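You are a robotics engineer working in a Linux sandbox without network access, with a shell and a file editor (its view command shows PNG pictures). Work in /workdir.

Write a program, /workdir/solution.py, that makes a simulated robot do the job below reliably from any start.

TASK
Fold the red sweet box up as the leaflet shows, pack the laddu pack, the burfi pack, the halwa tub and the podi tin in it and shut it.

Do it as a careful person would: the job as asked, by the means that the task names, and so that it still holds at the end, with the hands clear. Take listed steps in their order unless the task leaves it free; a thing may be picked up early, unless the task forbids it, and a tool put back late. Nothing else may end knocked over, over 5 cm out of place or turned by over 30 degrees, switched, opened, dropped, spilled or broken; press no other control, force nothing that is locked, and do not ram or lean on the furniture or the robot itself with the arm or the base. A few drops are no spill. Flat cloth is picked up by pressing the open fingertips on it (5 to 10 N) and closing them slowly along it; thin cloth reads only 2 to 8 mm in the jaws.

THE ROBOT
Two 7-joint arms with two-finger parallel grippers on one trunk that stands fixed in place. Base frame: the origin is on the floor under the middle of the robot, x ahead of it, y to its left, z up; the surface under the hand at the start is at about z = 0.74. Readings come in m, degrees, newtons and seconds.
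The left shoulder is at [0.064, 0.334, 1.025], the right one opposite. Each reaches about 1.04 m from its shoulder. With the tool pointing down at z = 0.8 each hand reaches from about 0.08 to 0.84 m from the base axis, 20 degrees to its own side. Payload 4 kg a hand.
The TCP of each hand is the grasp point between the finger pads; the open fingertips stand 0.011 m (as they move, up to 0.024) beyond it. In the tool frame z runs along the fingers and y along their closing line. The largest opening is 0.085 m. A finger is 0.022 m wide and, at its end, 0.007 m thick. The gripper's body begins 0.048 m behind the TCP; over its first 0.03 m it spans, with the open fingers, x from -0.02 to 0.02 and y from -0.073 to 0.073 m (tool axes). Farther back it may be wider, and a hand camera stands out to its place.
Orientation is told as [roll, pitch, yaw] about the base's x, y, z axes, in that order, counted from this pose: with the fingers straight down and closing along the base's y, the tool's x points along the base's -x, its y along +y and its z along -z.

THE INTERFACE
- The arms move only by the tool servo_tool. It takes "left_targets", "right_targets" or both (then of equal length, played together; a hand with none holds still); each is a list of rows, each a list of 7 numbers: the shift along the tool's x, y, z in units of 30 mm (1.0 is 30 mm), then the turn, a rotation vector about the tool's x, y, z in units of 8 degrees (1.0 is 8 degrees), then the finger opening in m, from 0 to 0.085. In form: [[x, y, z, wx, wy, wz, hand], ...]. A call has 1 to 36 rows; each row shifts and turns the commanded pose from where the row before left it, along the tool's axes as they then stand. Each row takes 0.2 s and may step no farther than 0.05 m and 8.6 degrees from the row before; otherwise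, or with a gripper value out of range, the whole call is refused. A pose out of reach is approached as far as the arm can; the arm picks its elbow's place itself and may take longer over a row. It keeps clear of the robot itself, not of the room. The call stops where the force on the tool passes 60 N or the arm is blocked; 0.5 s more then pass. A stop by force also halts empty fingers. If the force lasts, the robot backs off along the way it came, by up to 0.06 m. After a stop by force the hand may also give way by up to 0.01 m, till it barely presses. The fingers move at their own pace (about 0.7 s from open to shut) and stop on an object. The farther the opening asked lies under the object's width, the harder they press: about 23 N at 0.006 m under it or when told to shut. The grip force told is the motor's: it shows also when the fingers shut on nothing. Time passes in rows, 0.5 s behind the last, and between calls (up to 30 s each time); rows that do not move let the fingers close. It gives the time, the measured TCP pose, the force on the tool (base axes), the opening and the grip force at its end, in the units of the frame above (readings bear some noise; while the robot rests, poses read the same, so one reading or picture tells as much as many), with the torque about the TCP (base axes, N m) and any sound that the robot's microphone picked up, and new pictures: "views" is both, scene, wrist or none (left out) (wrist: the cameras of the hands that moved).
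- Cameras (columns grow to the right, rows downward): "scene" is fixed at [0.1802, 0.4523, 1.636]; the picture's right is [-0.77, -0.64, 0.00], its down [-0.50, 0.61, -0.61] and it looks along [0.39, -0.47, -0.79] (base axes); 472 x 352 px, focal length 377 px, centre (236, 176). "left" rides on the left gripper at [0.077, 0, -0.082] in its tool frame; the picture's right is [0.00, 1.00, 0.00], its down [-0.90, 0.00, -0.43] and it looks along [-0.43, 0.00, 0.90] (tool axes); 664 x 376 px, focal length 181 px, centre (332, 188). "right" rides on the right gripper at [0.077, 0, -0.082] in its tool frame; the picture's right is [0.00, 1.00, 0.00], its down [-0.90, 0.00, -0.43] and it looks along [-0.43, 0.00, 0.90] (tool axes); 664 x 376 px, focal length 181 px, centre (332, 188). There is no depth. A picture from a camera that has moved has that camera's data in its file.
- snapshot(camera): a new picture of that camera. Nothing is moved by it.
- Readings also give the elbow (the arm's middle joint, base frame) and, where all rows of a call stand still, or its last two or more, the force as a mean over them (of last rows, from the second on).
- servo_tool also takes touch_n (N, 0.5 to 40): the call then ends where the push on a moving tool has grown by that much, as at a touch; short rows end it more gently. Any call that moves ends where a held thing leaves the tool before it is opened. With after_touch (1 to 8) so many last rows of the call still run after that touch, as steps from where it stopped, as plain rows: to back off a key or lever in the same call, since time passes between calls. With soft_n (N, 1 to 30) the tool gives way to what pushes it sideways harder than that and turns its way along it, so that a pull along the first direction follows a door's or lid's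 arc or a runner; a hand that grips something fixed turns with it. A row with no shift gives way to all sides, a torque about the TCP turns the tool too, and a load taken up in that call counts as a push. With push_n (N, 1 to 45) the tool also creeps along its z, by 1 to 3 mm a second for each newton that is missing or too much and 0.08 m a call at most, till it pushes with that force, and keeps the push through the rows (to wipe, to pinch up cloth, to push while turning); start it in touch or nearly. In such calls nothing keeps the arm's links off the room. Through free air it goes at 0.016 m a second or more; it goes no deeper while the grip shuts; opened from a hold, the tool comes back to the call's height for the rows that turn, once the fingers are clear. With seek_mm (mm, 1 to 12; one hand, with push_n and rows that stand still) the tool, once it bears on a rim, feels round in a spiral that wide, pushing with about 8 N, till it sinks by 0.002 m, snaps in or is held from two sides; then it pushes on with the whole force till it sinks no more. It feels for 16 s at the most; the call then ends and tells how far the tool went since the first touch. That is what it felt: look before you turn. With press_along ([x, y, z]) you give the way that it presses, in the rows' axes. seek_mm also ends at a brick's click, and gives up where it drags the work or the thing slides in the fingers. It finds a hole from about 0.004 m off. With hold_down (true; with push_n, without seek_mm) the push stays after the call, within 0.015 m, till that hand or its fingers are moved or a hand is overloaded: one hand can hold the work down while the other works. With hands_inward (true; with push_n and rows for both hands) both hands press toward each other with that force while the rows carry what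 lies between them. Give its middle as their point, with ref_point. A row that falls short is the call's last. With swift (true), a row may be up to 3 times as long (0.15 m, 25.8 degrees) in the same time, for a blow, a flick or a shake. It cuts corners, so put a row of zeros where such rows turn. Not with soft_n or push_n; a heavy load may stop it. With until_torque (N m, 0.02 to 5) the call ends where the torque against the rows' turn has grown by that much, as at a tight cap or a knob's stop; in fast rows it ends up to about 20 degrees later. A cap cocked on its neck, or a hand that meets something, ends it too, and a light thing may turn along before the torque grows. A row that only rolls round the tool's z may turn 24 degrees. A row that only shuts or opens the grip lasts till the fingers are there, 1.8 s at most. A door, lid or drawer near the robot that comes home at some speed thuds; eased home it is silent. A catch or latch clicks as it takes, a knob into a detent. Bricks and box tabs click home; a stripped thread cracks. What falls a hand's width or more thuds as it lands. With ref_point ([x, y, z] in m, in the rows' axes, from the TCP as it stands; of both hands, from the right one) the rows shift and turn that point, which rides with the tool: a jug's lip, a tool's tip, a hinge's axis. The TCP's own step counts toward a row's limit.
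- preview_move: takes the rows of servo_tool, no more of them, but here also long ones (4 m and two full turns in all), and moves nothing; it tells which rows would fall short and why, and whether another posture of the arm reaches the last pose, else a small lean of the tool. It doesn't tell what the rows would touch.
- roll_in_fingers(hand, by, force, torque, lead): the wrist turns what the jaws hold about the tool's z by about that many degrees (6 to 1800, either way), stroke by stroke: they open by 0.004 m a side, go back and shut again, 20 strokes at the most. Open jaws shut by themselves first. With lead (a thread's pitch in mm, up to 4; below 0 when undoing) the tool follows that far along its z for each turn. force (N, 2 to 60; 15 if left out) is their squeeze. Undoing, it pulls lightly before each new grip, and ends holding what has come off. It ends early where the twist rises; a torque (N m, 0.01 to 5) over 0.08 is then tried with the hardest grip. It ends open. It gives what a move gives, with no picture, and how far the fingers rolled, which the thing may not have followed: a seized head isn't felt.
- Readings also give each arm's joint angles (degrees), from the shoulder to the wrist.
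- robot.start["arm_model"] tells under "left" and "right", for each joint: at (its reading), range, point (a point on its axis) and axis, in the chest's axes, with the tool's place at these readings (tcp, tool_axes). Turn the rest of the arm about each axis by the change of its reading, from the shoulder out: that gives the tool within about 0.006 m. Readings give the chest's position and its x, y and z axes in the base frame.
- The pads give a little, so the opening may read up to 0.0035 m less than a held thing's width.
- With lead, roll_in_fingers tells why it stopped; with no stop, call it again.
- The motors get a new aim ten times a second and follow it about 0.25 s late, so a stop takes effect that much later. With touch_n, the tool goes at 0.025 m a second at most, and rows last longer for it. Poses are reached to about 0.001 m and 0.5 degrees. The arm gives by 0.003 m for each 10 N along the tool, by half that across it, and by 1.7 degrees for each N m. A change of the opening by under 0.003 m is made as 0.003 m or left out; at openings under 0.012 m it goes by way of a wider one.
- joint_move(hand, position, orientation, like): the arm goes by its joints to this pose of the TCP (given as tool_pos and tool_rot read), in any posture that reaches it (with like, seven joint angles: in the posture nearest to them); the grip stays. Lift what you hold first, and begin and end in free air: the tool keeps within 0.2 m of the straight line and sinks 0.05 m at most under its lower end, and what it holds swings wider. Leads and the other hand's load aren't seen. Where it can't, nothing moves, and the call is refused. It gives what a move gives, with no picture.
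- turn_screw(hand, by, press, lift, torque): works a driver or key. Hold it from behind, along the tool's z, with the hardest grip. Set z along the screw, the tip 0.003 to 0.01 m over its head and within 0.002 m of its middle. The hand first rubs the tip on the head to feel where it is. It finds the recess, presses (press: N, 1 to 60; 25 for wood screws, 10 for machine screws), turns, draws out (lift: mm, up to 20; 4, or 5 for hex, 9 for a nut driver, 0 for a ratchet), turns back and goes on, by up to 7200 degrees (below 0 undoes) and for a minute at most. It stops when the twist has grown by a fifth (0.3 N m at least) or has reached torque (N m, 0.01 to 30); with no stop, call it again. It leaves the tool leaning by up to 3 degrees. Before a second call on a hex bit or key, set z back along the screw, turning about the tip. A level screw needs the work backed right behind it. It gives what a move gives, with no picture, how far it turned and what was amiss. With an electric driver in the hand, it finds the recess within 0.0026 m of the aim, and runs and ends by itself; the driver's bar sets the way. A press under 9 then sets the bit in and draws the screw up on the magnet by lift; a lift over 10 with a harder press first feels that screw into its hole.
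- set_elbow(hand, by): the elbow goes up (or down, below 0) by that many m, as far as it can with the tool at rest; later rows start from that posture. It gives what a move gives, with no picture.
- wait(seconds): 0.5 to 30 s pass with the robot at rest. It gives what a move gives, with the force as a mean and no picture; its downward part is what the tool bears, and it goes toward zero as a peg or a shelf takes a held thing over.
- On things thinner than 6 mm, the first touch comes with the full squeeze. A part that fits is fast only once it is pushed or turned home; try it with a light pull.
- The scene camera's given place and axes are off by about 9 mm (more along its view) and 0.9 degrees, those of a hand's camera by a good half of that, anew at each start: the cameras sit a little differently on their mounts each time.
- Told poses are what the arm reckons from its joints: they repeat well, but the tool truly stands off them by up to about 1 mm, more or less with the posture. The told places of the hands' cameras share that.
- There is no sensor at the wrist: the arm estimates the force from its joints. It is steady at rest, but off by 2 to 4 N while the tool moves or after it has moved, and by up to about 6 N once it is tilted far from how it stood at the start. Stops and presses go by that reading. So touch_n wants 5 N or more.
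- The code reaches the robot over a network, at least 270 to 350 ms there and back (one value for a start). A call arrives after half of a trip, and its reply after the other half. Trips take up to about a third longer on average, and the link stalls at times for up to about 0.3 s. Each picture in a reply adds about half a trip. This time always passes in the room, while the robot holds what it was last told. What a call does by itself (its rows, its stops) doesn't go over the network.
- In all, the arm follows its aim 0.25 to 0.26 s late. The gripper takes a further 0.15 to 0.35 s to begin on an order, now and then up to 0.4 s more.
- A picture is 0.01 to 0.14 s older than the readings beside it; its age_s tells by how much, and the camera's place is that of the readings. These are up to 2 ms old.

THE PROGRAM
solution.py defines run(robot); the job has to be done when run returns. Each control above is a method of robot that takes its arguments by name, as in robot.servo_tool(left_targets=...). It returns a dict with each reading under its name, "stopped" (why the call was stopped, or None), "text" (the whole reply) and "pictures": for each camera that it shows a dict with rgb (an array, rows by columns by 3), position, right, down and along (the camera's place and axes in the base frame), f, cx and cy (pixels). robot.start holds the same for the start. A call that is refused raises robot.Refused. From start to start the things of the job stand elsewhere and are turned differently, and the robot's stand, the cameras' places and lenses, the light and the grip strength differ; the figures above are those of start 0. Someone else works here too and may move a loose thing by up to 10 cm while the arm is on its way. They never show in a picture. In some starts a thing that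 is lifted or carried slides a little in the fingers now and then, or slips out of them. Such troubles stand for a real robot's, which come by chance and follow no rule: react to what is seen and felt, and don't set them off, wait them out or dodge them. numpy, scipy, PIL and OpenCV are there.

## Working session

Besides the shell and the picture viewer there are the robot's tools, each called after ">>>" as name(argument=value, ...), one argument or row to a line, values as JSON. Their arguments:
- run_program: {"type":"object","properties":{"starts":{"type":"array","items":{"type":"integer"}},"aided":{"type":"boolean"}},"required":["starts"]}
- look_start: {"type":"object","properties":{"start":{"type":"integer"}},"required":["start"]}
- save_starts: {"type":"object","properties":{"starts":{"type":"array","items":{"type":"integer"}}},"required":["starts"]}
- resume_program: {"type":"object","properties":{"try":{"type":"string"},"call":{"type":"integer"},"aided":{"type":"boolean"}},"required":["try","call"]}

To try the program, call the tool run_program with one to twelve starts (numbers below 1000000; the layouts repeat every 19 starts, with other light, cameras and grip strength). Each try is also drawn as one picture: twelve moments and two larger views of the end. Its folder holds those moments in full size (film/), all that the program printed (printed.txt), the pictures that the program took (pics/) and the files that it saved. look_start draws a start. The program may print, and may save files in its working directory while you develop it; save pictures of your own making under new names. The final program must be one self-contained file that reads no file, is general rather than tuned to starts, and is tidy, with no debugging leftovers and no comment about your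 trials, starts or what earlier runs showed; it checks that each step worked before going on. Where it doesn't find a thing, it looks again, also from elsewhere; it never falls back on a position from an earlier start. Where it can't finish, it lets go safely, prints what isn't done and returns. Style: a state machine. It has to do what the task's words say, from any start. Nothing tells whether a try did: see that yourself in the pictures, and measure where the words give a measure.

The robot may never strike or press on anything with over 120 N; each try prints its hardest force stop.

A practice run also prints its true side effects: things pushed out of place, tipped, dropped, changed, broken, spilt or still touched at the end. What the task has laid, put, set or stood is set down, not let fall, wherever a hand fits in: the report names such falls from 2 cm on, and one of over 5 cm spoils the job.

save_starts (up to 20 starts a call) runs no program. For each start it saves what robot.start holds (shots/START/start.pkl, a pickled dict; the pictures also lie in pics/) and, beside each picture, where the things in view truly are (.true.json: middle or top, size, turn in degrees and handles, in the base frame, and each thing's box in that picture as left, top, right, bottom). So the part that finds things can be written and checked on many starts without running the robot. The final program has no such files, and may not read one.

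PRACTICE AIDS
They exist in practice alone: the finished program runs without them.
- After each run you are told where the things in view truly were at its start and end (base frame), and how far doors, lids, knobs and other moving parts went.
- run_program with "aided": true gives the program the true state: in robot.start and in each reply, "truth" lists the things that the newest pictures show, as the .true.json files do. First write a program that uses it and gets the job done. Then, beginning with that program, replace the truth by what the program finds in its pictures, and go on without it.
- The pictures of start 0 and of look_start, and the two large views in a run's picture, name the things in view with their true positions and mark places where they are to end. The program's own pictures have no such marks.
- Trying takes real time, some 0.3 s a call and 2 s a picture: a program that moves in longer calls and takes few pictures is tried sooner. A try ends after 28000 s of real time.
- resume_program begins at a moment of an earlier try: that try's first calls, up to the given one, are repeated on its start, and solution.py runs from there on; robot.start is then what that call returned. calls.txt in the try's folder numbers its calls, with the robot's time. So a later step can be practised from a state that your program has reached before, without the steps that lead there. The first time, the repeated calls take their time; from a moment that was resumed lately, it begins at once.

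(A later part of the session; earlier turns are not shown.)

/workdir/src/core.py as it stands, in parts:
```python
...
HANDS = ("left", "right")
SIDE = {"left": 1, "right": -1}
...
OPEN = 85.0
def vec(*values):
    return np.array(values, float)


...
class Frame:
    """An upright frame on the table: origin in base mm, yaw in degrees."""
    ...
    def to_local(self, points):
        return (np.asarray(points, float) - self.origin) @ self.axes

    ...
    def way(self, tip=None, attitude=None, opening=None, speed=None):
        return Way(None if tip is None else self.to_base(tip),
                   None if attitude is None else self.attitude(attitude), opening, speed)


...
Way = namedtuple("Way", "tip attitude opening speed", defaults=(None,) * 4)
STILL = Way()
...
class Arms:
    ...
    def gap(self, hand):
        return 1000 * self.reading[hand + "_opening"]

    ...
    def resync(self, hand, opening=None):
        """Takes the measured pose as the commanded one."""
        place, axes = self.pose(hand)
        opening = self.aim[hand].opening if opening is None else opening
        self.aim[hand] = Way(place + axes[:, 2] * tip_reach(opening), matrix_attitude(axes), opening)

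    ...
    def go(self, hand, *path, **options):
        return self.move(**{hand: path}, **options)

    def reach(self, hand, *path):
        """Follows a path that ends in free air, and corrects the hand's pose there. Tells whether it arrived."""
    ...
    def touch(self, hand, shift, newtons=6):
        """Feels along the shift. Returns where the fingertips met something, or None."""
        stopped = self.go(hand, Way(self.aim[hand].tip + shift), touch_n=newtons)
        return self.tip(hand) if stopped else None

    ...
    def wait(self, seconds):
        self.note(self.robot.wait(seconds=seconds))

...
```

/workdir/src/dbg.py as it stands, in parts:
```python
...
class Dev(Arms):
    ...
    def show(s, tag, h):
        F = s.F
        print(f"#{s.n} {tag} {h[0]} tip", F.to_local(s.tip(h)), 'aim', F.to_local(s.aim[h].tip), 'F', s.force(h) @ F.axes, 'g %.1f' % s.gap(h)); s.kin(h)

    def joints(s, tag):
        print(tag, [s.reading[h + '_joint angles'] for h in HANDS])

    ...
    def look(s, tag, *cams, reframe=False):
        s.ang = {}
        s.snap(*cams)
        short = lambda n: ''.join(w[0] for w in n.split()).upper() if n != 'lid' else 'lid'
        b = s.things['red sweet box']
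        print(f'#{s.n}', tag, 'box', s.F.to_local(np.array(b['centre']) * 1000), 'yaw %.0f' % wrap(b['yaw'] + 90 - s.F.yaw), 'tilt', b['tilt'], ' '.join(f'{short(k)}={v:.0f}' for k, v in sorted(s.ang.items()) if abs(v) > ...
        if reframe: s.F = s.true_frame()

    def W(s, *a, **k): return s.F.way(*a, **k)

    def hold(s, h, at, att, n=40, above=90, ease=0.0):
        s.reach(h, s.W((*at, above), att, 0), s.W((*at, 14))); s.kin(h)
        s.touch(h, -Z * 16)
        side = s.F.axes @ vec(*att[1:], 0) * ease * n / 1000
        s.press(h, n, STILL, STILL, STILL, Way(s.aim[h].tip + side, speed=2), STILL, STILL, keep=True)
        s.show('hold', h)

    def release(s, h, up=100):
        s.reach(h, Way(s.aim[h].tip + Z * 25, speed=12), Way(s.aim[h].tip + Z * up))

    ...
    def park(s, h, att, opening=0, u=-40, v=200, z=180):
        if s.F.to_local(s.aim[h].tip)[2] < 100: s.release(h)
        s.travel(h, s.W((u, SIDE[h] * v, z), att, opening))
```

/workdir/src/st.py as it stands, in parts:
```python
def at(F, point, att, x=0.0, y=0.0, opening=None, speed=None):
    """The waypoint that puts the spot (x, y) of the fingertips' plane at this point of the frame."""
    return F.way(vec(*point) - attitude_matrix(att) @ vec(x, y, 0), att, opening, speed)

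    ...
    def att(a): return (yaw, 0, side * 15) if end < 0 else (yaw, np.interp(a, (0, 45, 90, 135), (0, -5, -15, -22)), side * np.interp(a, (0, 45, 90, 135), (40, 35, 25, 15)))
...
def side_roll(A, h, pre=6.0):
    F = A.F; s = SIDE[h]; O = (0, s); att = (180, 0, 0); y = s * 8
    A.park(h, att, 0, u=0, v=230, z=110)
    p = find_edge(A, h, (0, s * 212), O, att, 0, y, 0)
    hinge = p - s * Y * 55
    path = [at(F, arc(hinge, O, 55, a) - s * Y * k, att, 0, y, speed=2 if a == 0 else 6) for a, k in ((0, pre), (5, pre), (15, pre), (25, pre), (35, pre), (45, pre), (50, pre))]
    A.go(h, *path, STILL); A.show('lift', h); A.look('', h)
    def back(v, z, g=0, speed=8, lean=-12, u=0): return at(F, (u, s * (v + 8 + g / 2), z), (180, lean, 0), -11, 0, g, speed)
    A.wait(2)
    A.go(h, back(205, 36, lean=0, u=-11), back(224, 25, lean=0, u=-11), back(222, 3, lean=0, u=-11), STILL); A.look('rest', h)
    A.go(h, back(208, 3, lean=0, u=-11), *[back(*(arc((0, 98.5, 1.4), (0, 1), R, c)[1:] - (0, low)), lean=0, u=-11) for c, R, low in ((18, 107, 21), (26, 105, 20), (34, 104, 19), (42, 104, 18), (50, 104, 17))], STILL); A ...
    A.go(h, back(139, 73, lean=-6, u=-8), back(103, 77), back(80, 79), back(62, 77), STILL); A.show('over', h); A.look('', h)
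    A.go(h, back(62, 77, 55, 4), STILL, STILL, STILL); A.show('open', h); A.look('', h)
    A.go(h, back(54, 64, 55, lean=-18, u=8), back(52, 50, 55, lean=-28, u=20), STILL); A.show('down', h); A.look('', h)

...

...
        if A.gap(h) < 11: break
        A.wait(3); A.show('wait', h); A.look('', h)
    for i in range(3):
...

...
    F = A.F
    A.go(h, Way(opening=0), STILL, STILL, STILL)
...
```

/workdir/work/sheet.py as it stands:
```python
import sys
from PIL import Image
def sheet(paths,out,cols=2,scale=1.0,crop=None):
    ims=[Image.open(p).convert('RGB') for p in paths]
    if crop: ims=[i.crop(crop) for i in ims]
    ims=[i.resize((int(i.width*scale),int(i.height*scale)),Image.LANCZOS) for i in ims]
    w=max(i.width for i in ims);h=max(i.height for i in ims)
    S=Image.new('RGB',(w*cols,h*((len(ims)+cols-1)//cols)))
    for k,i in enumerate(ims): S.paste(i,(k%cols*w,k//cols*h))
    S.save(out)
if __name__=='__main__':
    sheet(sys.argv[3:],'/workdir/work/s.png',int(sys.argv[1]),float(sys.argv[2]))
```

>>> resume_program(
  try="030_start2",
  call=225,
  aided=true,
)

```text
start 2: the program ran to its end; ended at 507 s after 41 calls; force stops 0; side effects: sweet box is still touched; sweet box right roll is still touched; picture: runs/031_start2/film.png
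truly, at the start (base frame, m): red sweet box middle [0.377, 0.075, 0.741], turned -94.0 degrees; laddu pack middle [0.416, -0.222, 0.758], turned -52.0 degrees; red sweet box inside top [0.381, 0.075, 0.743], turned -94.0 degrees; burfi pack middle [0.397, -0.344, 0.758], turned -52.0 degrees; halwa tub middle [0.47, -0.29, 0.758], turned -52.0 degrees; podi tin middle [0.343, -0.275, 0.758], turned -52.0 degrees; red sweet box right outer wall middle [0.369, -0.051, 0.741], turned to -0.0 degrees (shut 90.0, open 0.0); red sweet box right wall top middle [0.367, -0.081, 0.741], turned to 0.0 degrees (shut 90.0, open 0.0); red sweet box right back ear middle [0.454, -0.051, 0.741], turned to 0.0 degrees (shut 90.0, open 0.0); red sweet box right front ear middle [0.284, -0.04, 0.741], turned to -0.0 degrees (shut 90.0, open 0.0); red sweet box back wall middle [0.463, 0.07, 0.741], turned to -0.0 degrees (shut 90.0, open 0.0); red sweet box right inner wall middle [0.365, -0.112, 0.741], turned to 0.0 degrees (shut 90.0, open 0.0); red sweet box front wall middle [0.291, 0.081, 0.741], turned to 0.0 degrees (shut 90.0, open 0.0); draining board middle [0.406, -0.283, 0.744], turned -52.0 degrees; red sweet box right lid wing middle [0.543, -0.043, 0.741], turned to 0.0 degrees (shut 90.0, open 0.0); red sweet box lid middle [0.548, 0.064, 0.741], turned to -0.0 degrees (shut 90.0, open 0.0)
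truly, at the end (base frame, m): red sweet box middle [0.475, 0.188, 0.742], turned -89.0 degrees; laddu pack middle [0.416, -0.222, 0.758], turned -52.0 degrees; red sweet box inside top [0.479, 0.188, 0.743], turned -89.0 degrees; burfi pack middle [0.397, -0.344, 0.758], turned -52.0 degrees; halwa tub middle [0.47, -0.29, 0.758], turned -52.0 degrees; red sweet box right outer wall middle [0.477, 0.089, 0.769], turned to 89.6 degrees (shut 90.0, open 0.0); red sweet box right inner wall middle [0.477, 0.096, 0.77], turned to 98.5 degrees (shut 90.0, open 0.0); red sweet box right wall top middle [0.477, 0.093, 0.797], turned to 81.6 degrees (shut 90.0, open 0.0); red sweet box right back ear middle [0.51, 0.094, 0.768], turned to 89.5 degrees (shut 90.0, open 0.0); red sweet box left back ear middle [0.506, 0.288, 0.768], turned to 79.4 degrees (shut 90.0, open 0.0); red sweet box left front ear middle [0.438, 0.286, 0.768], turned to 80.3 degrees (shut 90.0, open 0.0); red sweet box left outer wall middle [0.471, 0.314, 0.742], turned to 0.1 degrees (shut 90.0, open 0.0); red sweet box left lid wing middle [0.543, 0.297, 0.854], turned to 0.0 degrees (shut 90.0, open 0.0); red sweet box left wall top middle [0.471, 0.345, 0.742], turned to 0.1 degrees (shut 90.0, open 0.0); red sweet box front wall middle [0.415, 0.186, 0.769], turned to 88.9 degrees (shut 90.0, open 0.0); red sweet box left inner wall middle [0.47, 0.375, 0.742], turned to -0.0 degrees (shut 90.0, open 0.0)
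truly, parts that move: red sweet box right outer wall turns from 90 (shut) to 0 (open) degrees: -0 at the start, -0 to 90.5 on the way, 89.6 at the end; red sweet box right wall top turns from 90 (shut) to 0 (open) degrees: 0 at the start, 0 to 82.9 on the way, 81.6 at the end; red sweet box right back ear turns from 90 (shut) to 0 (open) degrees: 0 at the start, 0 to 90 on the way, 89.5 at the end; red sweet box right front ear turns from 90 (shut) to 0 (open) degrees: -0 at the start, -0 to -0 on the way, -0 at the end; red sweet box back wall turns from 90 (shut) to 0 (open) degrees: -0 at the start, -0 to 91.6 on the way, 89.2 at the end; red sweet box right inner wall turns from 90 (shut) to 0 (open) degrees: 0 at the start, 0 to 118.5 on the way, 98.5 at the end; red sweet box front wall turns from 90 (shut) to 0 (open) degrees: 0 at the start, 0 to 89.5 on the way, 88.9 at the end; red sweet box right lid wing turns from 90 (shut) to 0 (open) degrees: 0 at the start, 0 to 0 on the way, 0 at the end
 12.8] aim [ 45.9 -95.    5.8] F [-0.3 -3.6 16.4] g 13.7
#6  box [ 1. -2.  1.] yaw 0 tilt 0 BW=89 LBE=81 LFE=83 LOW=1 RBE=90 RIW=105 ROW=90 RWT=70
#7   shut r tip [ 46.5 -95.1  12.9] aim [ 45.9 -95.    5.8] F [ 0.1 -3.3 13.8] g 9.7
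#8  box [ 1. -1.  2.] yaw 1 tilt 0 BW=89 LBE=81 LFE=83 LOW=1 RBE=90 RIW=110 ROW=90 RWT=70
   !9 heard: click, click
#11 touch -47 46 base 11.0 r tip [ 46.5 -94.8  17.9] aim [ 46.5 -94.8  17.9] F [ 1.5 -0.   3.3] g 13.3
#12  box [ 1. -1.  1.] yaw 1 tilt 0 BW=89 LBE=81 LFE=83 LOW=1 RBE=90 RIW=99 ROW=90 RWT=80
#13   press r tip [ 46.1 -93.   16.5] aim [ 46.5 -94.8   8.9] F [-1.1 -0.4 16.4] g 13.3
#14  box [ 1. -1.  1.] yaw 0 tilt 0 BW=89 LBE=81 LFE=83 LOW=1 RBE=90 RIW=99 ROW=90 RWT=80
#15   shut r tip [ 47.2 -93.3  16.5] aim [ 46.5 -94.8   8.9] F [ 6.7  0.6 18.2] g 9.7
#16  box [2. 2. 2.] yaw 0 tilt 0 BW=89 LBE=81 LFE=83 RBE=90 RIW=99 ROW=90 RWT=81
#19 touch -47 20 base 11.0 r tip [ 19.6 -94.3  17.7] aim [ 19.6 -94.3  17.7] F [ 2.2 -0.3  2.8] g 13.7
#20  box [ 1. -1.  1.] yaw 0 tilt 0 BW=89 LBE=80 LFE=81 RBE=90 RIW=99 ROW=90 RWT=80
#21   press r tip [ 19.1 -93.   16.1] aim [ 19.6 -94.3   8.7] F [-0.4 -1.9 16.6] g 13.7
#22  box [ 1. -1.  1.] yaw 0 tilt 0 BW=89 FW=89 LBE=80 LFE=81 RBE=90 RIW=99 ROW=90 RWT=82
#23   shut r tip [ 20.1 -93.8  16.1] aim [ 19.6 -94.3   8.7] F [ 3.6 -0.8 18.2] g 9.7
#24  box [2. 1. 2.] yaw 0 tilt 0 BW=89 FW=89 LBE=80 LFE=81 RBE=90 RIW=98 ROW=90 RWT=83
#27 touch -47 5 base 11.0 r tip [  5.5 -95.7  19.2] aim [  5.5 -95.7  19.2] F [ 3.2  0.4 -0.7] g 13.7
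#28  box [-0. -1.  1.] yaw -1 tilt 0 FW=89 LBE=80 LFE=80 RBE=90 RIW=97 ROW=90 RWT=82
#29   press r tip [  6.1 -95.2  16.8] aim [  5.5 -95.7  10.2] F [ 3.2 -1.1 10.8] g 13.3
#30  box [-0. -1.  1.] yaw -1 tilt 0 FW=89 LBE=80 LFE=80 RBE=90 RIW=97 ROW=90 RWT=82
#31   shut r tip [  6.2 -95.2  16.7] aim [  5.5 -95.7  10.2] F [ 4.3  0.  12.1] g 9.7
#32  box [-1. -1.  2.] yaw 0 tilt 0 FW=89 LBE=80 LFE=80 RBE=90 RIW=98 ROW=90 RWT=83
#35 touch -40 5 base 10.1 r tip [  4.9 -94.8  10.7] aim [  4.9 -94.8  10.7] F [ 1.3 -1.3  2.1] g 13.7
#36  box [-1. -1.  1.] yaw 0 tilt 0 BW=89 FW=89 LBE=80 LFE=80 RBE=90 RIW=98 ROW=90 RWT=81
#37   press r tip [  4.5 -93.2   9.8] aim [  4.9 -94.8   1.7] F [-1.1 -2.1 15.5] g 13.3
#38  box [-1. -1.  1.] yaw 0 tilt 0 BW=89 FW=89 LBE=80 LFE=80 RBE=90 RIW=98 ROW=90 RWT=81
#39   shut r tip [  5.6 -93.2   9.7] aim [  4.9 -94.8   1.7] F [ 2.6 -1.1 17.9] g 9.7
#40  box [-1.  2.  2.] yaw 0 tilt 0 BW=89 FW=89 LBE=80 LFE=80 RBE=90 RIW=99 ROW=90 RWT=82
```

```bash
cd /workdir/src
python3 - <<'E'
s=open('st.py').read()
s=s[:s.index('def side_pinch')]+'''def pull_ears(A, h):
    F = A.F; s = SIDE[h]; att = (180 + 90 * s, 0, 0)
    A.release(h, 90)
    A.reach(h, A.W((0, s * 98, 85), att, 76), A.W((0, s * 98, 66)))
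    A.touch(h, -Z * 18); A.show('ears', h); A.look('', h)
    z = F.to_local(A.aim[h].tip)[2]
    A.go(h, A.W((0, s * 98, z - 3), speed=2), A.W((0, s * 98, z - 6), opening=68), STILL, STILL, A.W((0, s * 98, 50), opening=60), STILL, STILL, A.W((0, s * 98, 48.5), opening=52), STILL, STILL)
    A.show('ears', h); A.look('', h)

def side_pinch(A, h, first, lean=-43, u=34):
    F = A.F; s = SIDE[h]; other = HANDS[s > 0]
    def span(inner, z, g=None, speed=4): return at(F, (u, s * (inner + 100) / 2, z), (180, lean, 0), -11, 0, 100 - inner if g is None else g, speed)
    A.go(h, span(60, 46), STILL, STILL, span(63, 38), STILL); A.show('down', h); A.look('', h); A.joints('')
    if first: pull_ears(A, other)
    A.go(h, span(65, 32), span(78, 20), STILL, STILL); A.show('shut', h); A.look('', h)
    A.go(h, span(90, 14, 0), STILL, STILL, STILL, STILL); A.show('shut', h); A.look('', h); A.joints('')
    for i in range(6):
        if A.gap(h) < 11: break
        A.wait(3); A.show('wait', h); A.look('', h)
    for i in range(3):
        A.go(h, span(90, -3, 0), STILL, STILL); A.show('press', h); heard = 'click' in A.reading['text']; A.look('', h)
        A.go(h, span(90, -3, 13), STILL, STILL, STILL); A.show('loose', h); heard |= 'click' in A.reading['text']; print([k for k in A.reading if not k.startswith(('left', 'right'))]); A.look('', h)
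        if heard: break
    A.go(h, span(90, 14, 14), STILL); A.show('up', h); A.joints('')
    if first: A.release(other)

def carry(A, h, goal):
    F = A.F
    A.go(h, Way(opening=0), STILL, STILL, STILL)
    tip = F.to_local(A.aim[h].tip); att = A.aim[h].attitude; att = vec(att[0] - F.yaw, *(F.axes[:2, :2].T @ att[1:]))
    A.go(h, goal.way(tip, att, speed=15), STILL); A.F = goal
    A.go(h, Way(opening=25), STILL, STILL, STILL); A.release(h); A.look('carried', h, 'scene', reframe=True)
'''
s=s.replace("back(52, 48, 55, lean=-30, u=20)","back(52, 50, 55, lean=-28, u=20)")
open('st.py','w').write(s)
E
cat > t12.py <<'E'

def run(robot):
    A = Dev(robot)
    A.release('right', 120); A.park('right', (180, 0, 0), 0, u=0, v=230, z=110)
    A.park('left', (270, 0, 15), u=-20, v=150, z=120)
    A.hold('left', (-8, 45), (270, 0, 15), 30, ease=6)
    A.look('held', 'left', 'right', reframe=True)
    side_roll(A, 'right'); side_pinch(A, 'right', True)
    A.park('left', (180, 0, 0), 0, u=0, v=200, z=130)
    carry(A, 'right', Frame(510, 110, 740, 0))
    A.park('right', (90, 0, -15), u=-20, v=150, z=120)
    A.hold('right', (-8, -45), (90, 0, -15), 30, ease=6)
    A.look('held', 'left', 'right', reframe=True)
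    side_roll(A, 'left'); side_pinch(A, 'left', False)
    A.go('left', Way(opening=25), STILL, STILL, STILL); A.release('left'); A.release('right', 120); A.look('end', 'left', 'right', 'scene')
E
cat core.py model.py dbg.py st.py t12.py > ../solution.py
```

```text
(no output)
```

>>> resume_program(
  try="021_start2",
  call=151,
  aided=true,
)

```text
start 2: the program crashed; ended at 469 s after 81 calls; force stops 0; side effects: sweet box front is still touched; sweet box right side is still touched; sweet box right inner is still touched; picture: runs/032_start2/film.png
truly, at the start (base frame, m): red sweet box middle [0.377, 0.075, 0.741], turned -94.0 degrees; laddu pack middle [0.416, -0.222, 0.758], turned -52.0 degrees; red sweet box inside top [0.381, 0.075, 0.743], turned -94.0 degrees; burfi pack middle [0.397, -0.344, 0.758], turned -52.0 degrees; halwa tub middle [0.47, -0.29, 0.758], turned -52.0 degrees; podi tin middle [0.343, -0.275, 0.758], turned -52.0 degrees; red sweet box right outer wall middle [0.369, -0.051, 0.741], turned to -0.0 degrees (shut 90.0, open 0.0); red sweet box right wall top middle [0.367, -0.081, 0.741], turned to 0.0 degrees (shut 90.0, open 0.0); red sweet box right back ear middle [0.454, -0.051, 0.741], turned to 0.0 degrees (shut 90.0, open 0.0); red sweet box right front ear middle [0.284, -0.04, 0.741], turned to -0.0 degrees (shut 90.0, open 0.0); red sweet box back wall middle [0.463, 0.07, 0.741], turned to -0.0 degrees (shut 90.0, open 0.0); red sweet box right inner wall middle [0.365, -0.112, 0.741], turned to 0.0 degrees (shut 90.0, open 0.0); red sweet box front wall middle [0.291, 0.081, 0.741], turned to 0.0 degrees (shut 90.0, open 0.0); draining board middle [0.406, -0.283, 0.744], turned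 -52.0 degrees; red sweet box right lid wing middle [0.543, -0.043, 0.741], turned to 0.0 degrees (shut 90.0, open 0.0); red sweet box lid middle [0.548, 0.064, 0.741], turned to -0.0 degrees (shut 90.0, open 0.0)
truly, at the end (base frame, m): red sweet box middle [0.596, 0.106, 0.806], turned -173.0 degrees; laddu pack middle [0.416, -0.222, 0.758], turned -52.0 degrees; red sweet box inside top [0.596, 0.104, 0.803], turned -173.0 degrees; burfi pack middle [0.397, -0.344, 0.758], turned -52.0 degrees; halwa tub middle [0.47, -0.29, 0.758], turned -52.0 degrees; podi tin middle [0.343, -0.275, 0.758], turned -52.0 degrees; red sweet box right wall top middle [0.508, 0.04, 0.811], turned to 60.3 degrees (shut 90.0, open 0.0); red sweet box right inner wall middle [0.508, 0.065, 0.805], turned to 119.2 degrees (shut 90.0, open 0.0); red sweet box right outer wall middle [0.501, 0.067, 0.804], turned to 90.4 degrees (shut 90.0, open 0.0); red sweet box right front ear middle [0.501, 0.074, 0.84], turned to 90.0 degrees (shut 90.0, open 0.0); red sweet box right lid wing middle [0.509, -0.031, 0.744], turned to 0.0 degrees (shut 90.0, open 0.0); red sweet box back wall middle [0.605, 0.067, 0.751], turned to 82.5 degrees (shut 90.0, open 0.0); red sweet box lid middle [0.615, -0.017, 0.753], turned to -4.8 degrees (shut 90.0, open 0.0); red sweet box front wall middle [0.592, 0.092, 0.872], turned to 83.8 degrees (shut 90.0, open 0.0); red sweet box tuck flap middle [0.625, -0.097, 0.75], turned to -6.2 degrees (shut 90.0, open 0.0); red sweet box left back ear middle [0.702, 0.083, 0.784], turned to 77.1 degrees (shut 90.0, open 0.0)
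truly, parts that move: red sweet box right outer wall turns from 90 (shut) to 0 (open) degrees: -0 at the start, -0 to 90.6 on the way, 90.4 at the end; red sweet box right wall top turns from 90 (shut) to 0 (open) degrees: 0 at the start, 0 to 69.6 on the way, 60.3 at the end; red sweet box right back ear turns from 90 (shut) to 0 (open) degrees: 0 at the start, 0 to 91.5 on the way, 90 at the end; red sweet box right front ear turns from 90 (shut) to 0 (open) degrees: -0 at the start, -0 to 90.9 on the way, 90 at the end; red sweet box back wall turns from 90 (shut) to 0 (open) degrees: -0 at the start, -0 to 84.2 on the way, 82.5 at the end; red sweet box right inner wall turns from 90 (shut) to 0 (open) degrees: 0 at the start, 0 to 132.5 on the way, 119.2 at the end; red sweet box front wall turns from 90 (shut) to 0 (open) degrees: 0 at the start, 0 to 91.8 on the way, 83.8 at the end; red sweet box right lid wing turns from 90 (shut) to 0 (open) degrees: 0 at the start, 0 to 0 on the way, 0 at the end
ft hand)', 'stopped in row 1 (right hand)']
#55  box [2. 1. 1.] yaw 0 tilt 0 BW=84 FW=92 LBE=78 LFE=82 RBE=90 RFE=90 RIW=107 ROW=90 RWT=69
#56 press r tip [ 40.7 -93.2  13.3] aim [ 42.  -95.    4.5] F [-2.3 -3.7 16.6] g 9.7
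#57  box [2. 1. 1.] yaw 0 tilt 0 BW=84 FW=92 LBE=78 LFE=82 RBE=90 RFE=90 RIW=110 ROW=90 RWT=70
#58 loose r tip [ 40.4 -92.2  13.3] aim [ 42.  -95.    4.5] F [-3.  -4.9 16.6] g 13.7
['stopped', 'text', 'clock', 'chest position', 'chest axes', 'taken', 'truth', 'pictures', 'arm_model', 'stopped in row 1 (left hand)', 'stopped in row 1 (right hand)']
#59  box [1. 1. 1.] yaw 0 tilt 0 BW=84 FW=92 LBE=78 LFE=82 RBE=90 RFE=90 RIW=107 ROW=90 RWT=69
#60 up r tip [ 41.4 -92.6  22.4] aim [ 42.  -95.   21.5] F [ 1.7 -0.   0.2] g 13.7
 [[13.0, 33.5, 10.0, 110.9, -8.9, 36.7, -88.6], [87.9, 59.5, 43.6, 101.5, 16.0, 8.1, -83.0]]
#70 carried box [  2. -19.  68.] yaw 0 tilt 19 BW=82 FW=82 LBE=77 lid=-10 RBE=89 RFE=89 RIW=103 ROW=88 RWT=52
#78 hold r tip [ -1.8 -40.7  17.6] aim [ -1.8 -40.8  17.9] F [-9.  -5.6 29.7] g 11.9
#80 held box [83. 15. 66.] yaw -83 tilt 78 BW=82 FW=84 LBE=77 LFE=82 lid=-5 RBE=90 RFE=90 RIW=119 ROW=90 RWT=60
Traceback (most recent call last):
  File "solution.py", line 543, in run
    side_roll(A, 'left'); side_pinch(A, 'left', False)
    ~~~~~~~~~^^^^^^^^^^^
  File "solution.py", line 485, in side_roll
    A.park(h, att, 0, u=0, v=230, z=110)
    ~~~~~~^^^^^^^^^^^^^^^^^^^^^^^^^^^^^^
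  File "solution.py", line 391, in park
    s.travel(h, s.W((u, SIDE[h] * v, z), att, opening))
    ~~~~~~~~^^^^^^^^^^^^^^^^^^^^^^^^^^^^^^^^^^^^^^^^^^^
  File "solution.py", line 240, in travel
    self.note(self.robot.joint_move(hand=hand, position=(place / 1000).tolist(), orientation=angles.tolist(),
              ~~~~~~~~~~~~~~~~~~~~~^^^^^^^^^^^^^^^^^^^^^^^^^^^^^^^^^^^^^^^^^^^^^^^^^^^^^^^^^^^^^^^^^^^^^^^^^^
Refused: it found no way there; nothing moved
```

```bash
cd /workdir; grep -v "^\['stopped" runs/032_start2/printed.txt | sed -n '12,48p'; ls runs/032_start2/pics | grep png | tr '\n' ' '; grep -c . runs/032_start2/calls.txt
```

```text
#28 open r tip [  9.8 -96.1  80.9] aim [ 10.8 -97.5  79.3] F [0.  0.9 3.2] g 55.4
#29  box [2. 2. 1.] yaw 0 tilt 0 BW=73 FW=76 LBE=81 LFE=84 RBE=89 RFE=89 RIW=48 ROW=89 RWT=18
#30 down r tip [ 28.8 -85.9  56.6] aim [ 29.7 -87.5  55.2] F [ 1.3 -1.8  2.4] g 55.4
#31  box [2. 2. 1.] yaw 0 tilt 0 BW=73 FW=76 LBE=81 LFE=84 lid=-10 RBE=92 RFE=91 RIW=86 ROW=90 RWT=23
#32 down r tip [ 41.2 -79.9  47.3] aim [ 42.  -81.5  45.5] F [ 1.9 -0.9  3.5] g 36.7
#33  box [2. 2. 1.] yaw 0 tilt 0 BW=73 FW=76 LBE=81 LFE=84 lid=-10 RBE=90 RFE=89 RIW=106 ROW=89 RWT=20
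 [[-2.7, 39.7, -5.1, 114.4, -25.9, 27.7, -68.9], [87.7, 56.8, 42.6, 99.0, 18.0, 12.8, -83.2]]
#38 ears l tip [-0.2 97.5 58. ] aim [-0.2 97.5 58.2] F [-0.2  0.6  0.8] g 75.2
#39  box [2. 2. 1.] yaw 0 tilt 0 BW=73 LBE=80 LFE=83 lid=-10 RBE=89 RFE=89 RIW=107 ROW=89 RWT=20
#40 ears l tip [-0.1 98.1 51.7] aim [-0.  98.  48.5] F [0.2 0.6 5.8] g 58.7
#41  box [2. 1. 1.] yaw 0 tilt 0 BW=84 LBE=79 LFE=82 lid=-10 RBE=89 RFE=90 RIW=107 ROW=89 RWT=19
#42 shut r tip [ 41.5 -86.6  31.7] aim [ 42.  -89.   27.5] F [1.1 0.3 6.6] g 22.3
#43  box [2. 1. 1.] yaw 0 tilt 0 BW=84 FW=92 LBE=78 LFE=82 RBE=90 RFE=90 RIW=132 ROW=90 RWT=24
#44 shut r tip [ 41.1 -92.2  24.3] aim [ 42.  -95.   21.5] F [ 1.2 -0.   7.5] g 11.2
#45  box [2. 1. 1.] yaw 0 tilt 0 BW=84 FW=92 LBE=78 LFE=82 RBE=90 RFE=90 RIW=124 ROW=91 RWT=54
 [[13.0, 33.5, 9.9, 110.9, -9.0, 36.8, -88.6], [88.0, 59.3, 43.5, 101.3, 17.2, 8.7, -84.1]]
#46 wait r tip [ 41.  -92.9  23.7] aim [ 42.  -95.   21.5] F [ 1.5 -0.   6.5] g 9.4
#47  box [2. 1. 1.] yaw 0 tilt 0 BW=84 FW=92 LBE=78 LFE=82 RBE=90 RFE=90 RIW=121 ROW=90 RWT=59
#48 press r tip [ 42.  -93.   19.6] aim [ 42.  -95.    4.5] F [-3.7 -4.8 28.9] g 9.4
#49  box [2. 1. 1.] yaw 0 tilt 0 BW=84 FW=92 LBE=78 LFE=82 RBE=90 RFE=90 RIW=119 ROW=90 RWT=60
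#50 loose r tip [ 40.  -91.9  13.6] aim [ 42.  -95.    4.5] F [-4.6 -4.  16.4] g 13.3
#51  box [2. 1. 1.] yaw 0 tilt 0 BW=84 FW=92 LBE=78 LFE=82 RBE=90 RFE=90 RIW=109 ROW=90 RWT=66
#52 press r tip [ 40.6 -93.3  13.5] aim [ 42.  -95.    4.5] F [-4.5 -5.1 16.5] g 9.4
#53  box [2. 1. 1.] yaw 0 tilt 0 BW=84 FW=92 LBE=78 LFE=82 RBE=90 RFE=90 RIW=111 ROW=90 RWT=69
#54 loose r tip [ 40.7 -92.3  13.5] aim [ 42.  -95.    4.5] F [-3.  -3.6 14.9] g 13.7
#55  box [2. 1. 1.] yaw 0 tilt 0 BW=84 FW=92 LBE=78 LFE=82 RBE=90 RFE=90 RIW=107 ROW=90 RWT=69
#56 press r tip [ 40.7 -93.2  13.3] aim [ 42.  -95.    4.5] F [-2.3 -3.7 16.6] g 9.7
#57  box [2. 1. 1.] yaw 0 tilt 0 BW=84 FW=92 LBE=78 LFE=82 RBE=90 RFE=90 RIW=110 ROW=90 RWT=70
#58 loose r tip [ 40.4 -92.2  13.3] aim [ 42.  -95.    4.5] F [-3.  -4.9 16.6] g 13.7
#59  box [1. 1. 1.] yaw 0 tilt 0 BW=84 FW=92 LBE=78 LFE=82 RBE=90 RFE=90 RIW=107 ROW=90 RWT=69
#60 up r tip [ 41.4 -92.6  22.4] aim [ 42.  -95.   21.5] F [ 1.7 -0.   0.2] g 13.7
 [[13.0, 33.5, 10.0, 110.9, -8.9, 36.7, -88.6], [87.9, 59.5, 43.6, 101.5, 16.0, 8.1, -83.0]]
#70 carried box [  2. -19.  68.] yaw 0 tilt 19 BW=82 FW=82 LBE=77 lid=-10 RBE=89 RFE=89 RIW=103 ROW=88 RWT=52
#78 hold r tip [ -1.8 -40.7  17.6] aim [ -1.8 -40.8  17.9] F [-9.  -5.6 29.7] g 11.9
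#80 held box [83. 15. 66.] yaw -83 tilt 78 BW=82 FW=84 LBE=77 LFE=82 lid=-5 RBE=90 RFE=90 RIW=119 ROW=90 RWT=60
Traceback (most recent call last):
190_left.png 202_left.png 203_right.png 211_right.png 215_right.png 217_right.png 219_right.png 221_right.png 223_right.png 225_right.png 232_left.png 234_left.png 236_right.png 238_right.png 241_right.png 243_right.png 245_right.png 247_right.png 249_right.png 251_right.png 253_right.png 264_right.png 265_scene.png 274_left.png 275_right.png 231
```

```bash
cd /workdir; python3 - <<'E'
import sys; sys.path.insert(0,'work')
from sheet import sheet
sheet(['runs/032_start2/pics/232_left.png','runs/032_start2/pics/234_left.png'],'work/s.png',2,2.6,(170,130,500,340))
E
```

```text
(no output)
```

View /workdir/work/s.png

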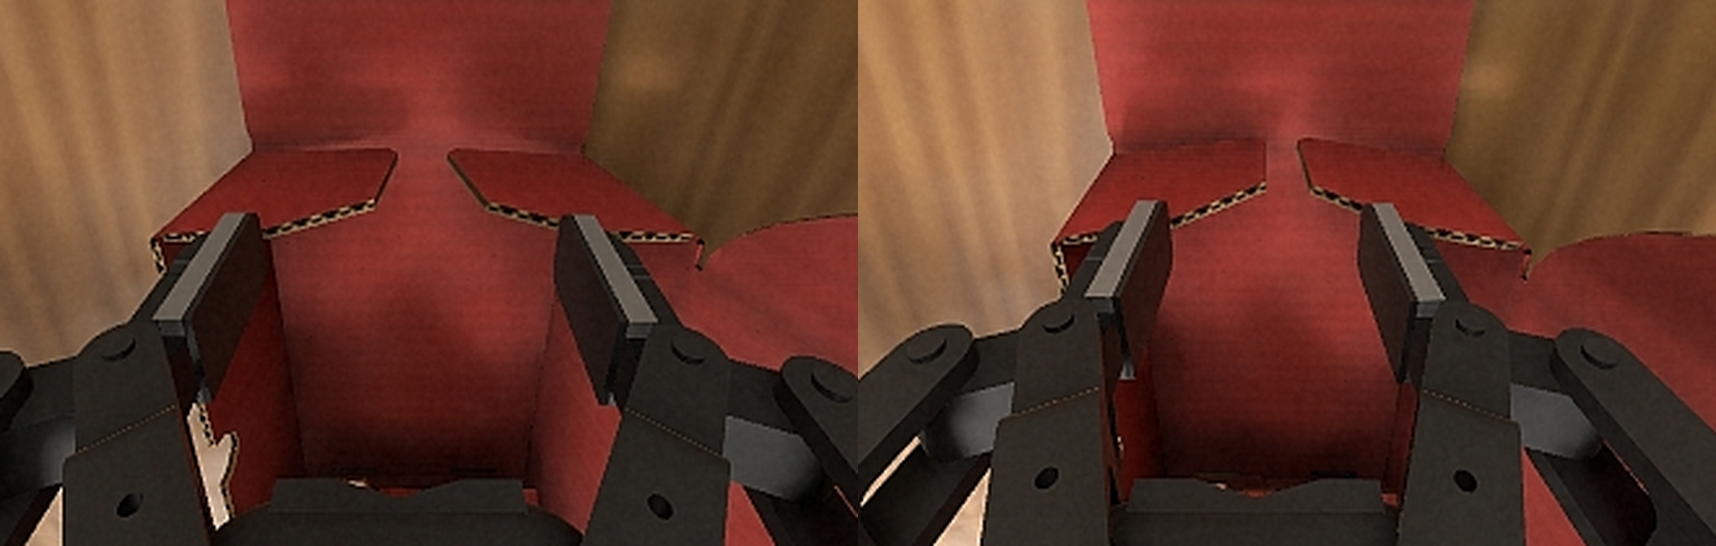

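```bash
cd /workdir/src; python3 - <<'E'
s=open('st.py').read()
a=s.index('def pull_ears'); b=s.index('def side_pinch')
s=s[:a]+'''def pull_ears(A, h):
    F = A.F; s = SIDE[h]; att = (180 + 90 * s, 0, 0)
    A.release(h, 90)
    A.reach(h, A.W((0, s * 98, 90), att, OPEN), A.W((0, s * 98, 68)))
    A.go(h, A.W((0, s * 98, 48), speed=4), STILL); A.show('ears', h); A.look('', h)
    A.go(h, *[A.W((0, s * 98, z), opening=g) for z, g in ((46, 80), (44, 75), (43, 70), (42, 65), (41, 60), (40, 55))], STILL, STILL, STILL)
    A.show('ears', h); A.look('', h)

'''+s[b:]
s=s.replace("print([k for k in A.reading if not k.startswith(('left', 'right'))]); ","")
s=s.replace("        if heard: break\n","        if heard: break\n    assert heard\n")
s=s.replace("""        A.go(h, span(90, -3, 0), STILL, STILL); A.show('press', h);""","""        if i == 0: A.go(h, span(90, 12, 13), STILL, STILL, span(90, 2, 13))
        A.go(h, span(90, -4, 0), STILL, STILL, STILL); A.show('press', h);""").replace("span(90, -3, 13)","span(90, -4, 13)")
open('st.py','w').write(s)
E
cat > t12.py <<'E'

def run(robot):
    A = Dev(robot); A.resync('left', 0.0)
    side_pinch(A, 'right', True)
    A.park('left', (180, 0, 0), 0, u=0, v=200, z=130)
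    carry(A, 'right', Frame(510, 110, 740, 0))
    A.park('right', (90, 0, -15), u=-20, v=150, z=120)
    A.hold('right', (-8, -45), (90, 0, -15), 30, ease=6)
    A.look('held', 'left', 'right', reframe=True)
    side_roll(A, 'left'); side_pinch(A, 'left', False)
    A.go('left', Way(opening=25), STILL, STILL, STILL); A.release('left'); A.release('right', 120); A.look('end', 'left', 'right', 'scene')
E
cat core.py model.py dbg.py st.py t12.py > ../solution.py; sed -n '180,185p' ../runs/032_start2/calls.txt
```

```text
180 385.6 s snapshot
181 388.0 s servo_tool
182 388.3 s snapshot
183 391.2 s servo_tool
184 391.5 s snapshot
185 393.5 s servo_tool
```

>>> resume_program(
  try="032_start2",
  call=182,
  aided=true,
)

```text
start 2: the program crashed; ended at 434 s after 28 calls; force stops 0; side effects: sweet box left front ear is still touched; sweet box left back ear is still touched; sweet box right roll is still touched; sweet box right inner is still touched; sweet box left dust is still touched; picture: runs/033_start2/film.png
truly, at the start (base frame, m): red sweet box middle [0.377, 0.075, 0.741], turned -94.0 degrees; laddu pack middle [0.416, -0.222, 0.758], turned -52.0 degrees; red sweet box inside top [0.381, 0.075, 0.743], turned -94.0 degrees; burfi pack middle [0.397, -0.344, 0.758], turned -52.0 degrees; halwa tub middle [0.47, -0.29, 0.758], turned -52.0 degrees; podi tin middle [0.343, -0.275, 0.758], turned -52.0 degrees; red sweet box right outer wall middle [0.369, -0.051, 0.741], turned to -0.0 degrees (shut 90.0, open 0.0); red sweet box right wall top middle [0.367, -0.081, 0.741], turned to 0.0 degrees (shut 90.0, open 0.0); red sweet box right back ear middle [0.454, -0.051, 0.741], turned to 0.0 degrees (shut 90.0, open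 0.0); red sweet box right front ear middle [0.284, -0.04, 0.741], turned to -0.0 degrees (shut 90.0, open 0.0); red sweet box back wall middle [0.463, 0.07, 0.741], turned to -0.0 degrees (shut 90.0, open 0.0); red sweet box right inner wall middle [0.365, -0.112, 0.741], turned to 0.0 degrees (shut 90.0, open 0.0); red sweet box front wall middle [0.291, 0.081, 0.741], turned to 0.0 degrees (shut 90.0, open 0.0); draining board middle [0.406, -0.283, 0.744], turned -52.0 degrees; red sweet box right lid wing middle [0.543, -0.043, 0.741], turned to 0.0 degrees (shut 90.0, open 0.0); red sweet box lid middle [0.548, 0.064, 0.741], turned to -0.0 degrees (shut 90.0, open 0.0)
truly, at the end (base frame, m): red sweet box middle [0.474, 0.189, 0.741], turned -88.0 degrees; laddu pack middle [0.416, -0.222, 0.758], turned -52.0 degrees; red sweet box inside top [0.478, 0.189, 0.743], turned -88.0 degrees; burfi pack middle [0.397, -0.344, 0.758], turned -52.0 degrees; halwa tub middle [0.47, -0.29, 0.758], turned -52.0 degrees; red sweet box right inner wall middle [0.476, 0.099, 0.772], turned to 107.1 degrees (shut 90.0, open 0.0); red sweet box right outer wall middle [0.477, 0.091, 0.769], turned to 89.9 degrees (shut 90.0, open 0.0); red sweet box right wall top middle [0.476, 0.094, 0.798], turned to 69.3 degrees (shut 90.0, open 0.0); red sweet box left back ear middle [0.503, 0.289, 0.767], turned to 81.6 degrees (shut 90.0, open 0.0); red sweet box left front ear middle [0.438, 0.286, 0.768], turned to 83.4 degrees (shut 90.0, open 0.0); red sweet box left outer wall middle [0.47, 0.315, 0.742], turned to 0.1 degrees (shut 90.0, open 0.0); red sweet box left lid wing middle [0.551, 0.299, 0.851], turned to -1.6 degrees (shut 90.0, open 0.0); red sweet box left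 wall top middle [0.469, 0.346, 0.742], turned to 0.1 degrees (shut 90.0, open 0.0); red sweet box right lid wing middle [0.557, 0.084, 0.851], turned to 0.0 degrees (shut 90.0, open 0.0); red sweet box back wall middle [0.532, 0.191, 0.769], turned to 91.6 degrees (shut 90.0, open 0.0); red sweet box left inner wall middle [0.468, 0.376, 0.742], turned to -0.0 degrees (shut 90.0, open 0.0)
truly, parts that move: red sweet box right outer wall turns from 90 (shut) to 0 (open) degrees: -0 at the start, -0 to 90.6 on the way, 89.9 at the end; red sweet box right wall top turns from 90 (shut) to 0 (open) degrees: 0 at the start, 0 to 69.7 on the way, 69.3 at the end; red sweet box right back ear turns from 90 (shut) to 0 (open) degrees: 0 at the start, 0 to 91.5 on the way, 89.6 at the end; red sweet box right front ear turns from 90 (shut) to 0 (open) degrees: -0 at the start, -0 to 90.9 on the way, 89.6 at the end; red sweet box back wall turns from 90 (shut) to 0 (open) degrees: -0 at the start, -0 to 92 on the way, 91.6 at the end; red sweet box right inner wall turns from 90 (shut) to 0 (open) degrees: 0 at the start, 0 to 135.6 on the way, 107.1 at the end; red sweet box front wall turns from 90 (shut) to 0 (open) degrees: 0 at the start, 0 to 90.1 on the way, 90.1 at the end; red sweet box right lid wing turns from 90 (shut) to 0 (open) degrees: 0 at the start, 0 to 0 on the way, 0 at the end
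BW=82 LBE=81 LFE=83 lid=-10 RBE=89 RFE=89 RIW=108 ROW=89 RWT=19
#8 ears l tip [ 5.7 97.3 47.6] aim [-0. 98. 40.] F [ 2.2  0.8 16.4] g 58.0
#9  box [-0. -1.  1.] yaw 0 tilt 0 BW=92 LBE=82 LFE=84 LLW=-1 lid=-20 RBE=90 RFE=90 RIW=108 ROW=89 RWT=19
#10 shut r tip [ 43.  -88.8  30. ] aim [ 42.  -89.   27.5] F [-0.3  0.4  7.2] g 21.6
#11  box [-0. -1.  1.] yaw 0 tilt 0 BW=92 LBE=82 LFE=84 LLW=-1 lid=-20 RBE=90 RFE=90 RIW=136 ROW=90 RWT=22
#12 shut r tip [ 43.  -92.   25.9] aim [ 42.  -95.   21.5] F [-0.8  1.9 12.4] g 15.1
#13  box [-0. -1.  1.] yaw 0 tilt 0 BW=92 FW=89 LBE=82 LFE=84 LLW=-1 RBE=90 RFE=90 RIW=129 ROW=91 RWT=43
 [[12.3, 34.1, 9.5, 111.1, -9.4, 34.6, -87.7], [87.9, 59.5, 43.8, 100.8, 17.2, 8.6, -84.2]]
#14 wait r tip [ 43.2 -94.9  23.4] aim [ 42.  -95.   21.5] F [1.6 0.7 7.2] g 9.4
#15  box [-0. -1.  1.] yaw 0 tilt 0 BW=92 FW=89 LBE=82 LFE=84 LLW=-1 RBE=90 RFE=90 RIW=121 ROW=90 RWT=59
#17 press r tip [ 42.5 -94.9  14.5] aim [ 42.  -95.    3.5] F [-1.  -0.9 22.8] g 9.7
#18  box [-1. -1.  1.] yaw 1 tilt 0 BW=92 FW=89 LBE=82 LFE=84 LLW=-2 RBE=90 RFE=90 RIW=119 ROW=90 RWT=60
#19 loose r tip [ 41.6 -93.8  13.2] aim [ 42.  -95.    3.5] F [-2.7 -1.5 19.7] g 13.3
#20  box [-1. -1.  1.] yaw 0 tilt 0 BW=92 FW=89 LBE=82 LFE=84 LLW=-2 RBE=90 RFE=90 RIW=110 ROW=90 RWT=66
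#21 press r tip [ 42.  -94.7  13.2] aim [ 42.  -95.    3.5] F [-3.7 -1.8 20.6] g 9.7
#22  box [-2. -1.  1.] yaw 1 tilt 0 BW=92 FW=89 LBE=82 LFE=83 LLW=-2 RBE=90 RFE=90 RIW=111 ROW=90 RWT=69
#23 loose r tip [ 41.9 -94.3  13.3] aim [ 42.  -95.    3.5] F [-2.6 -3.  17.8] g 13.7
#24  box [-2. -1.  1.] yaw 1 tilt 0 BW=92 FW=90 LBE=82 LFE=83 LLW=-2 RBE=90 RFE=90 RIW=108 ROW=90 RWT=69
#25 press r tip [ 42.2 -94.8  13.3] aim [ 42.  -95.    3.5] F [-3.5 -2.2 19.9] g 9.7
#26  box [-2. -1.  1.] yaw 1 tilt 0 BW=92 FW=90 LBE=82 LFE=83 LLW=-2 RBE=90 RFE=90 RIW=110 ROW=90 RWT=70
#27 loose r tip [ 42.  -94.   13.3] aim [ 42.  -95.    3.5] F [-2.  -2.5 16.9] g 13.7
#28  box [-2. -1.  1.] yaw 1 tilt 0 BW=92 FW=90 LBE=82 LFE=83 LLW=-2 RBE=90 RFE=90 RIW=107 ROW=90 RWT=69
Traceback (most recent call last):
  File "solution.py", line 534, in run
    side_pinch(A, 'right', True)
    ~~~~~~~~~~^^^^^^^^^^^^^^^^^^
  File "solution.py", line 521, in side_pinch
    assert heard
           ^^^^^
AssertionError
```

```bash
cd /workdir/src
cat > t12.py <<'E'

def run(robot):
    A = Dev(robot); F = A.F; h = 'right'; s = -1
    A.resync(h, 13.0)
    A.go(h, Way(A.aim[h].tip + Z * 12), STILL); A.resync(h)
    def span(z, g): return at(F, (34, s * 95, z), (180, -46, 0), -11, 0, g, 4)
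    A.reach(h, span(14, 13)); A.go(h, span(9, 13), span(9, 0), STILL, STILL, STILL); A.show('shut', h); A.look('', h)
    for z in (0, -5, -10, -15):
        A.go(h, span(z, 0), STILL, STILL); A.show(f'press {z}', h); heard = 'click' in A.reading['text']; A.look('', h)
        if heard: break
    A.go(h, span(z, 12), STILL, STILL, STILL); A.show('loose', h); A.look('', h)
    A.go(h, span(z, 0), STILL, STILL, STILL); A.show('shut', h); A.look('', h)
    A.go(h, span(z, 12), STILL, STILL, STILL); A.show('loose', h); A.look('', h)
E
cat core.py model.py dbg.py st.py t12.py > ../solution.py
```

```text
(no output)
```

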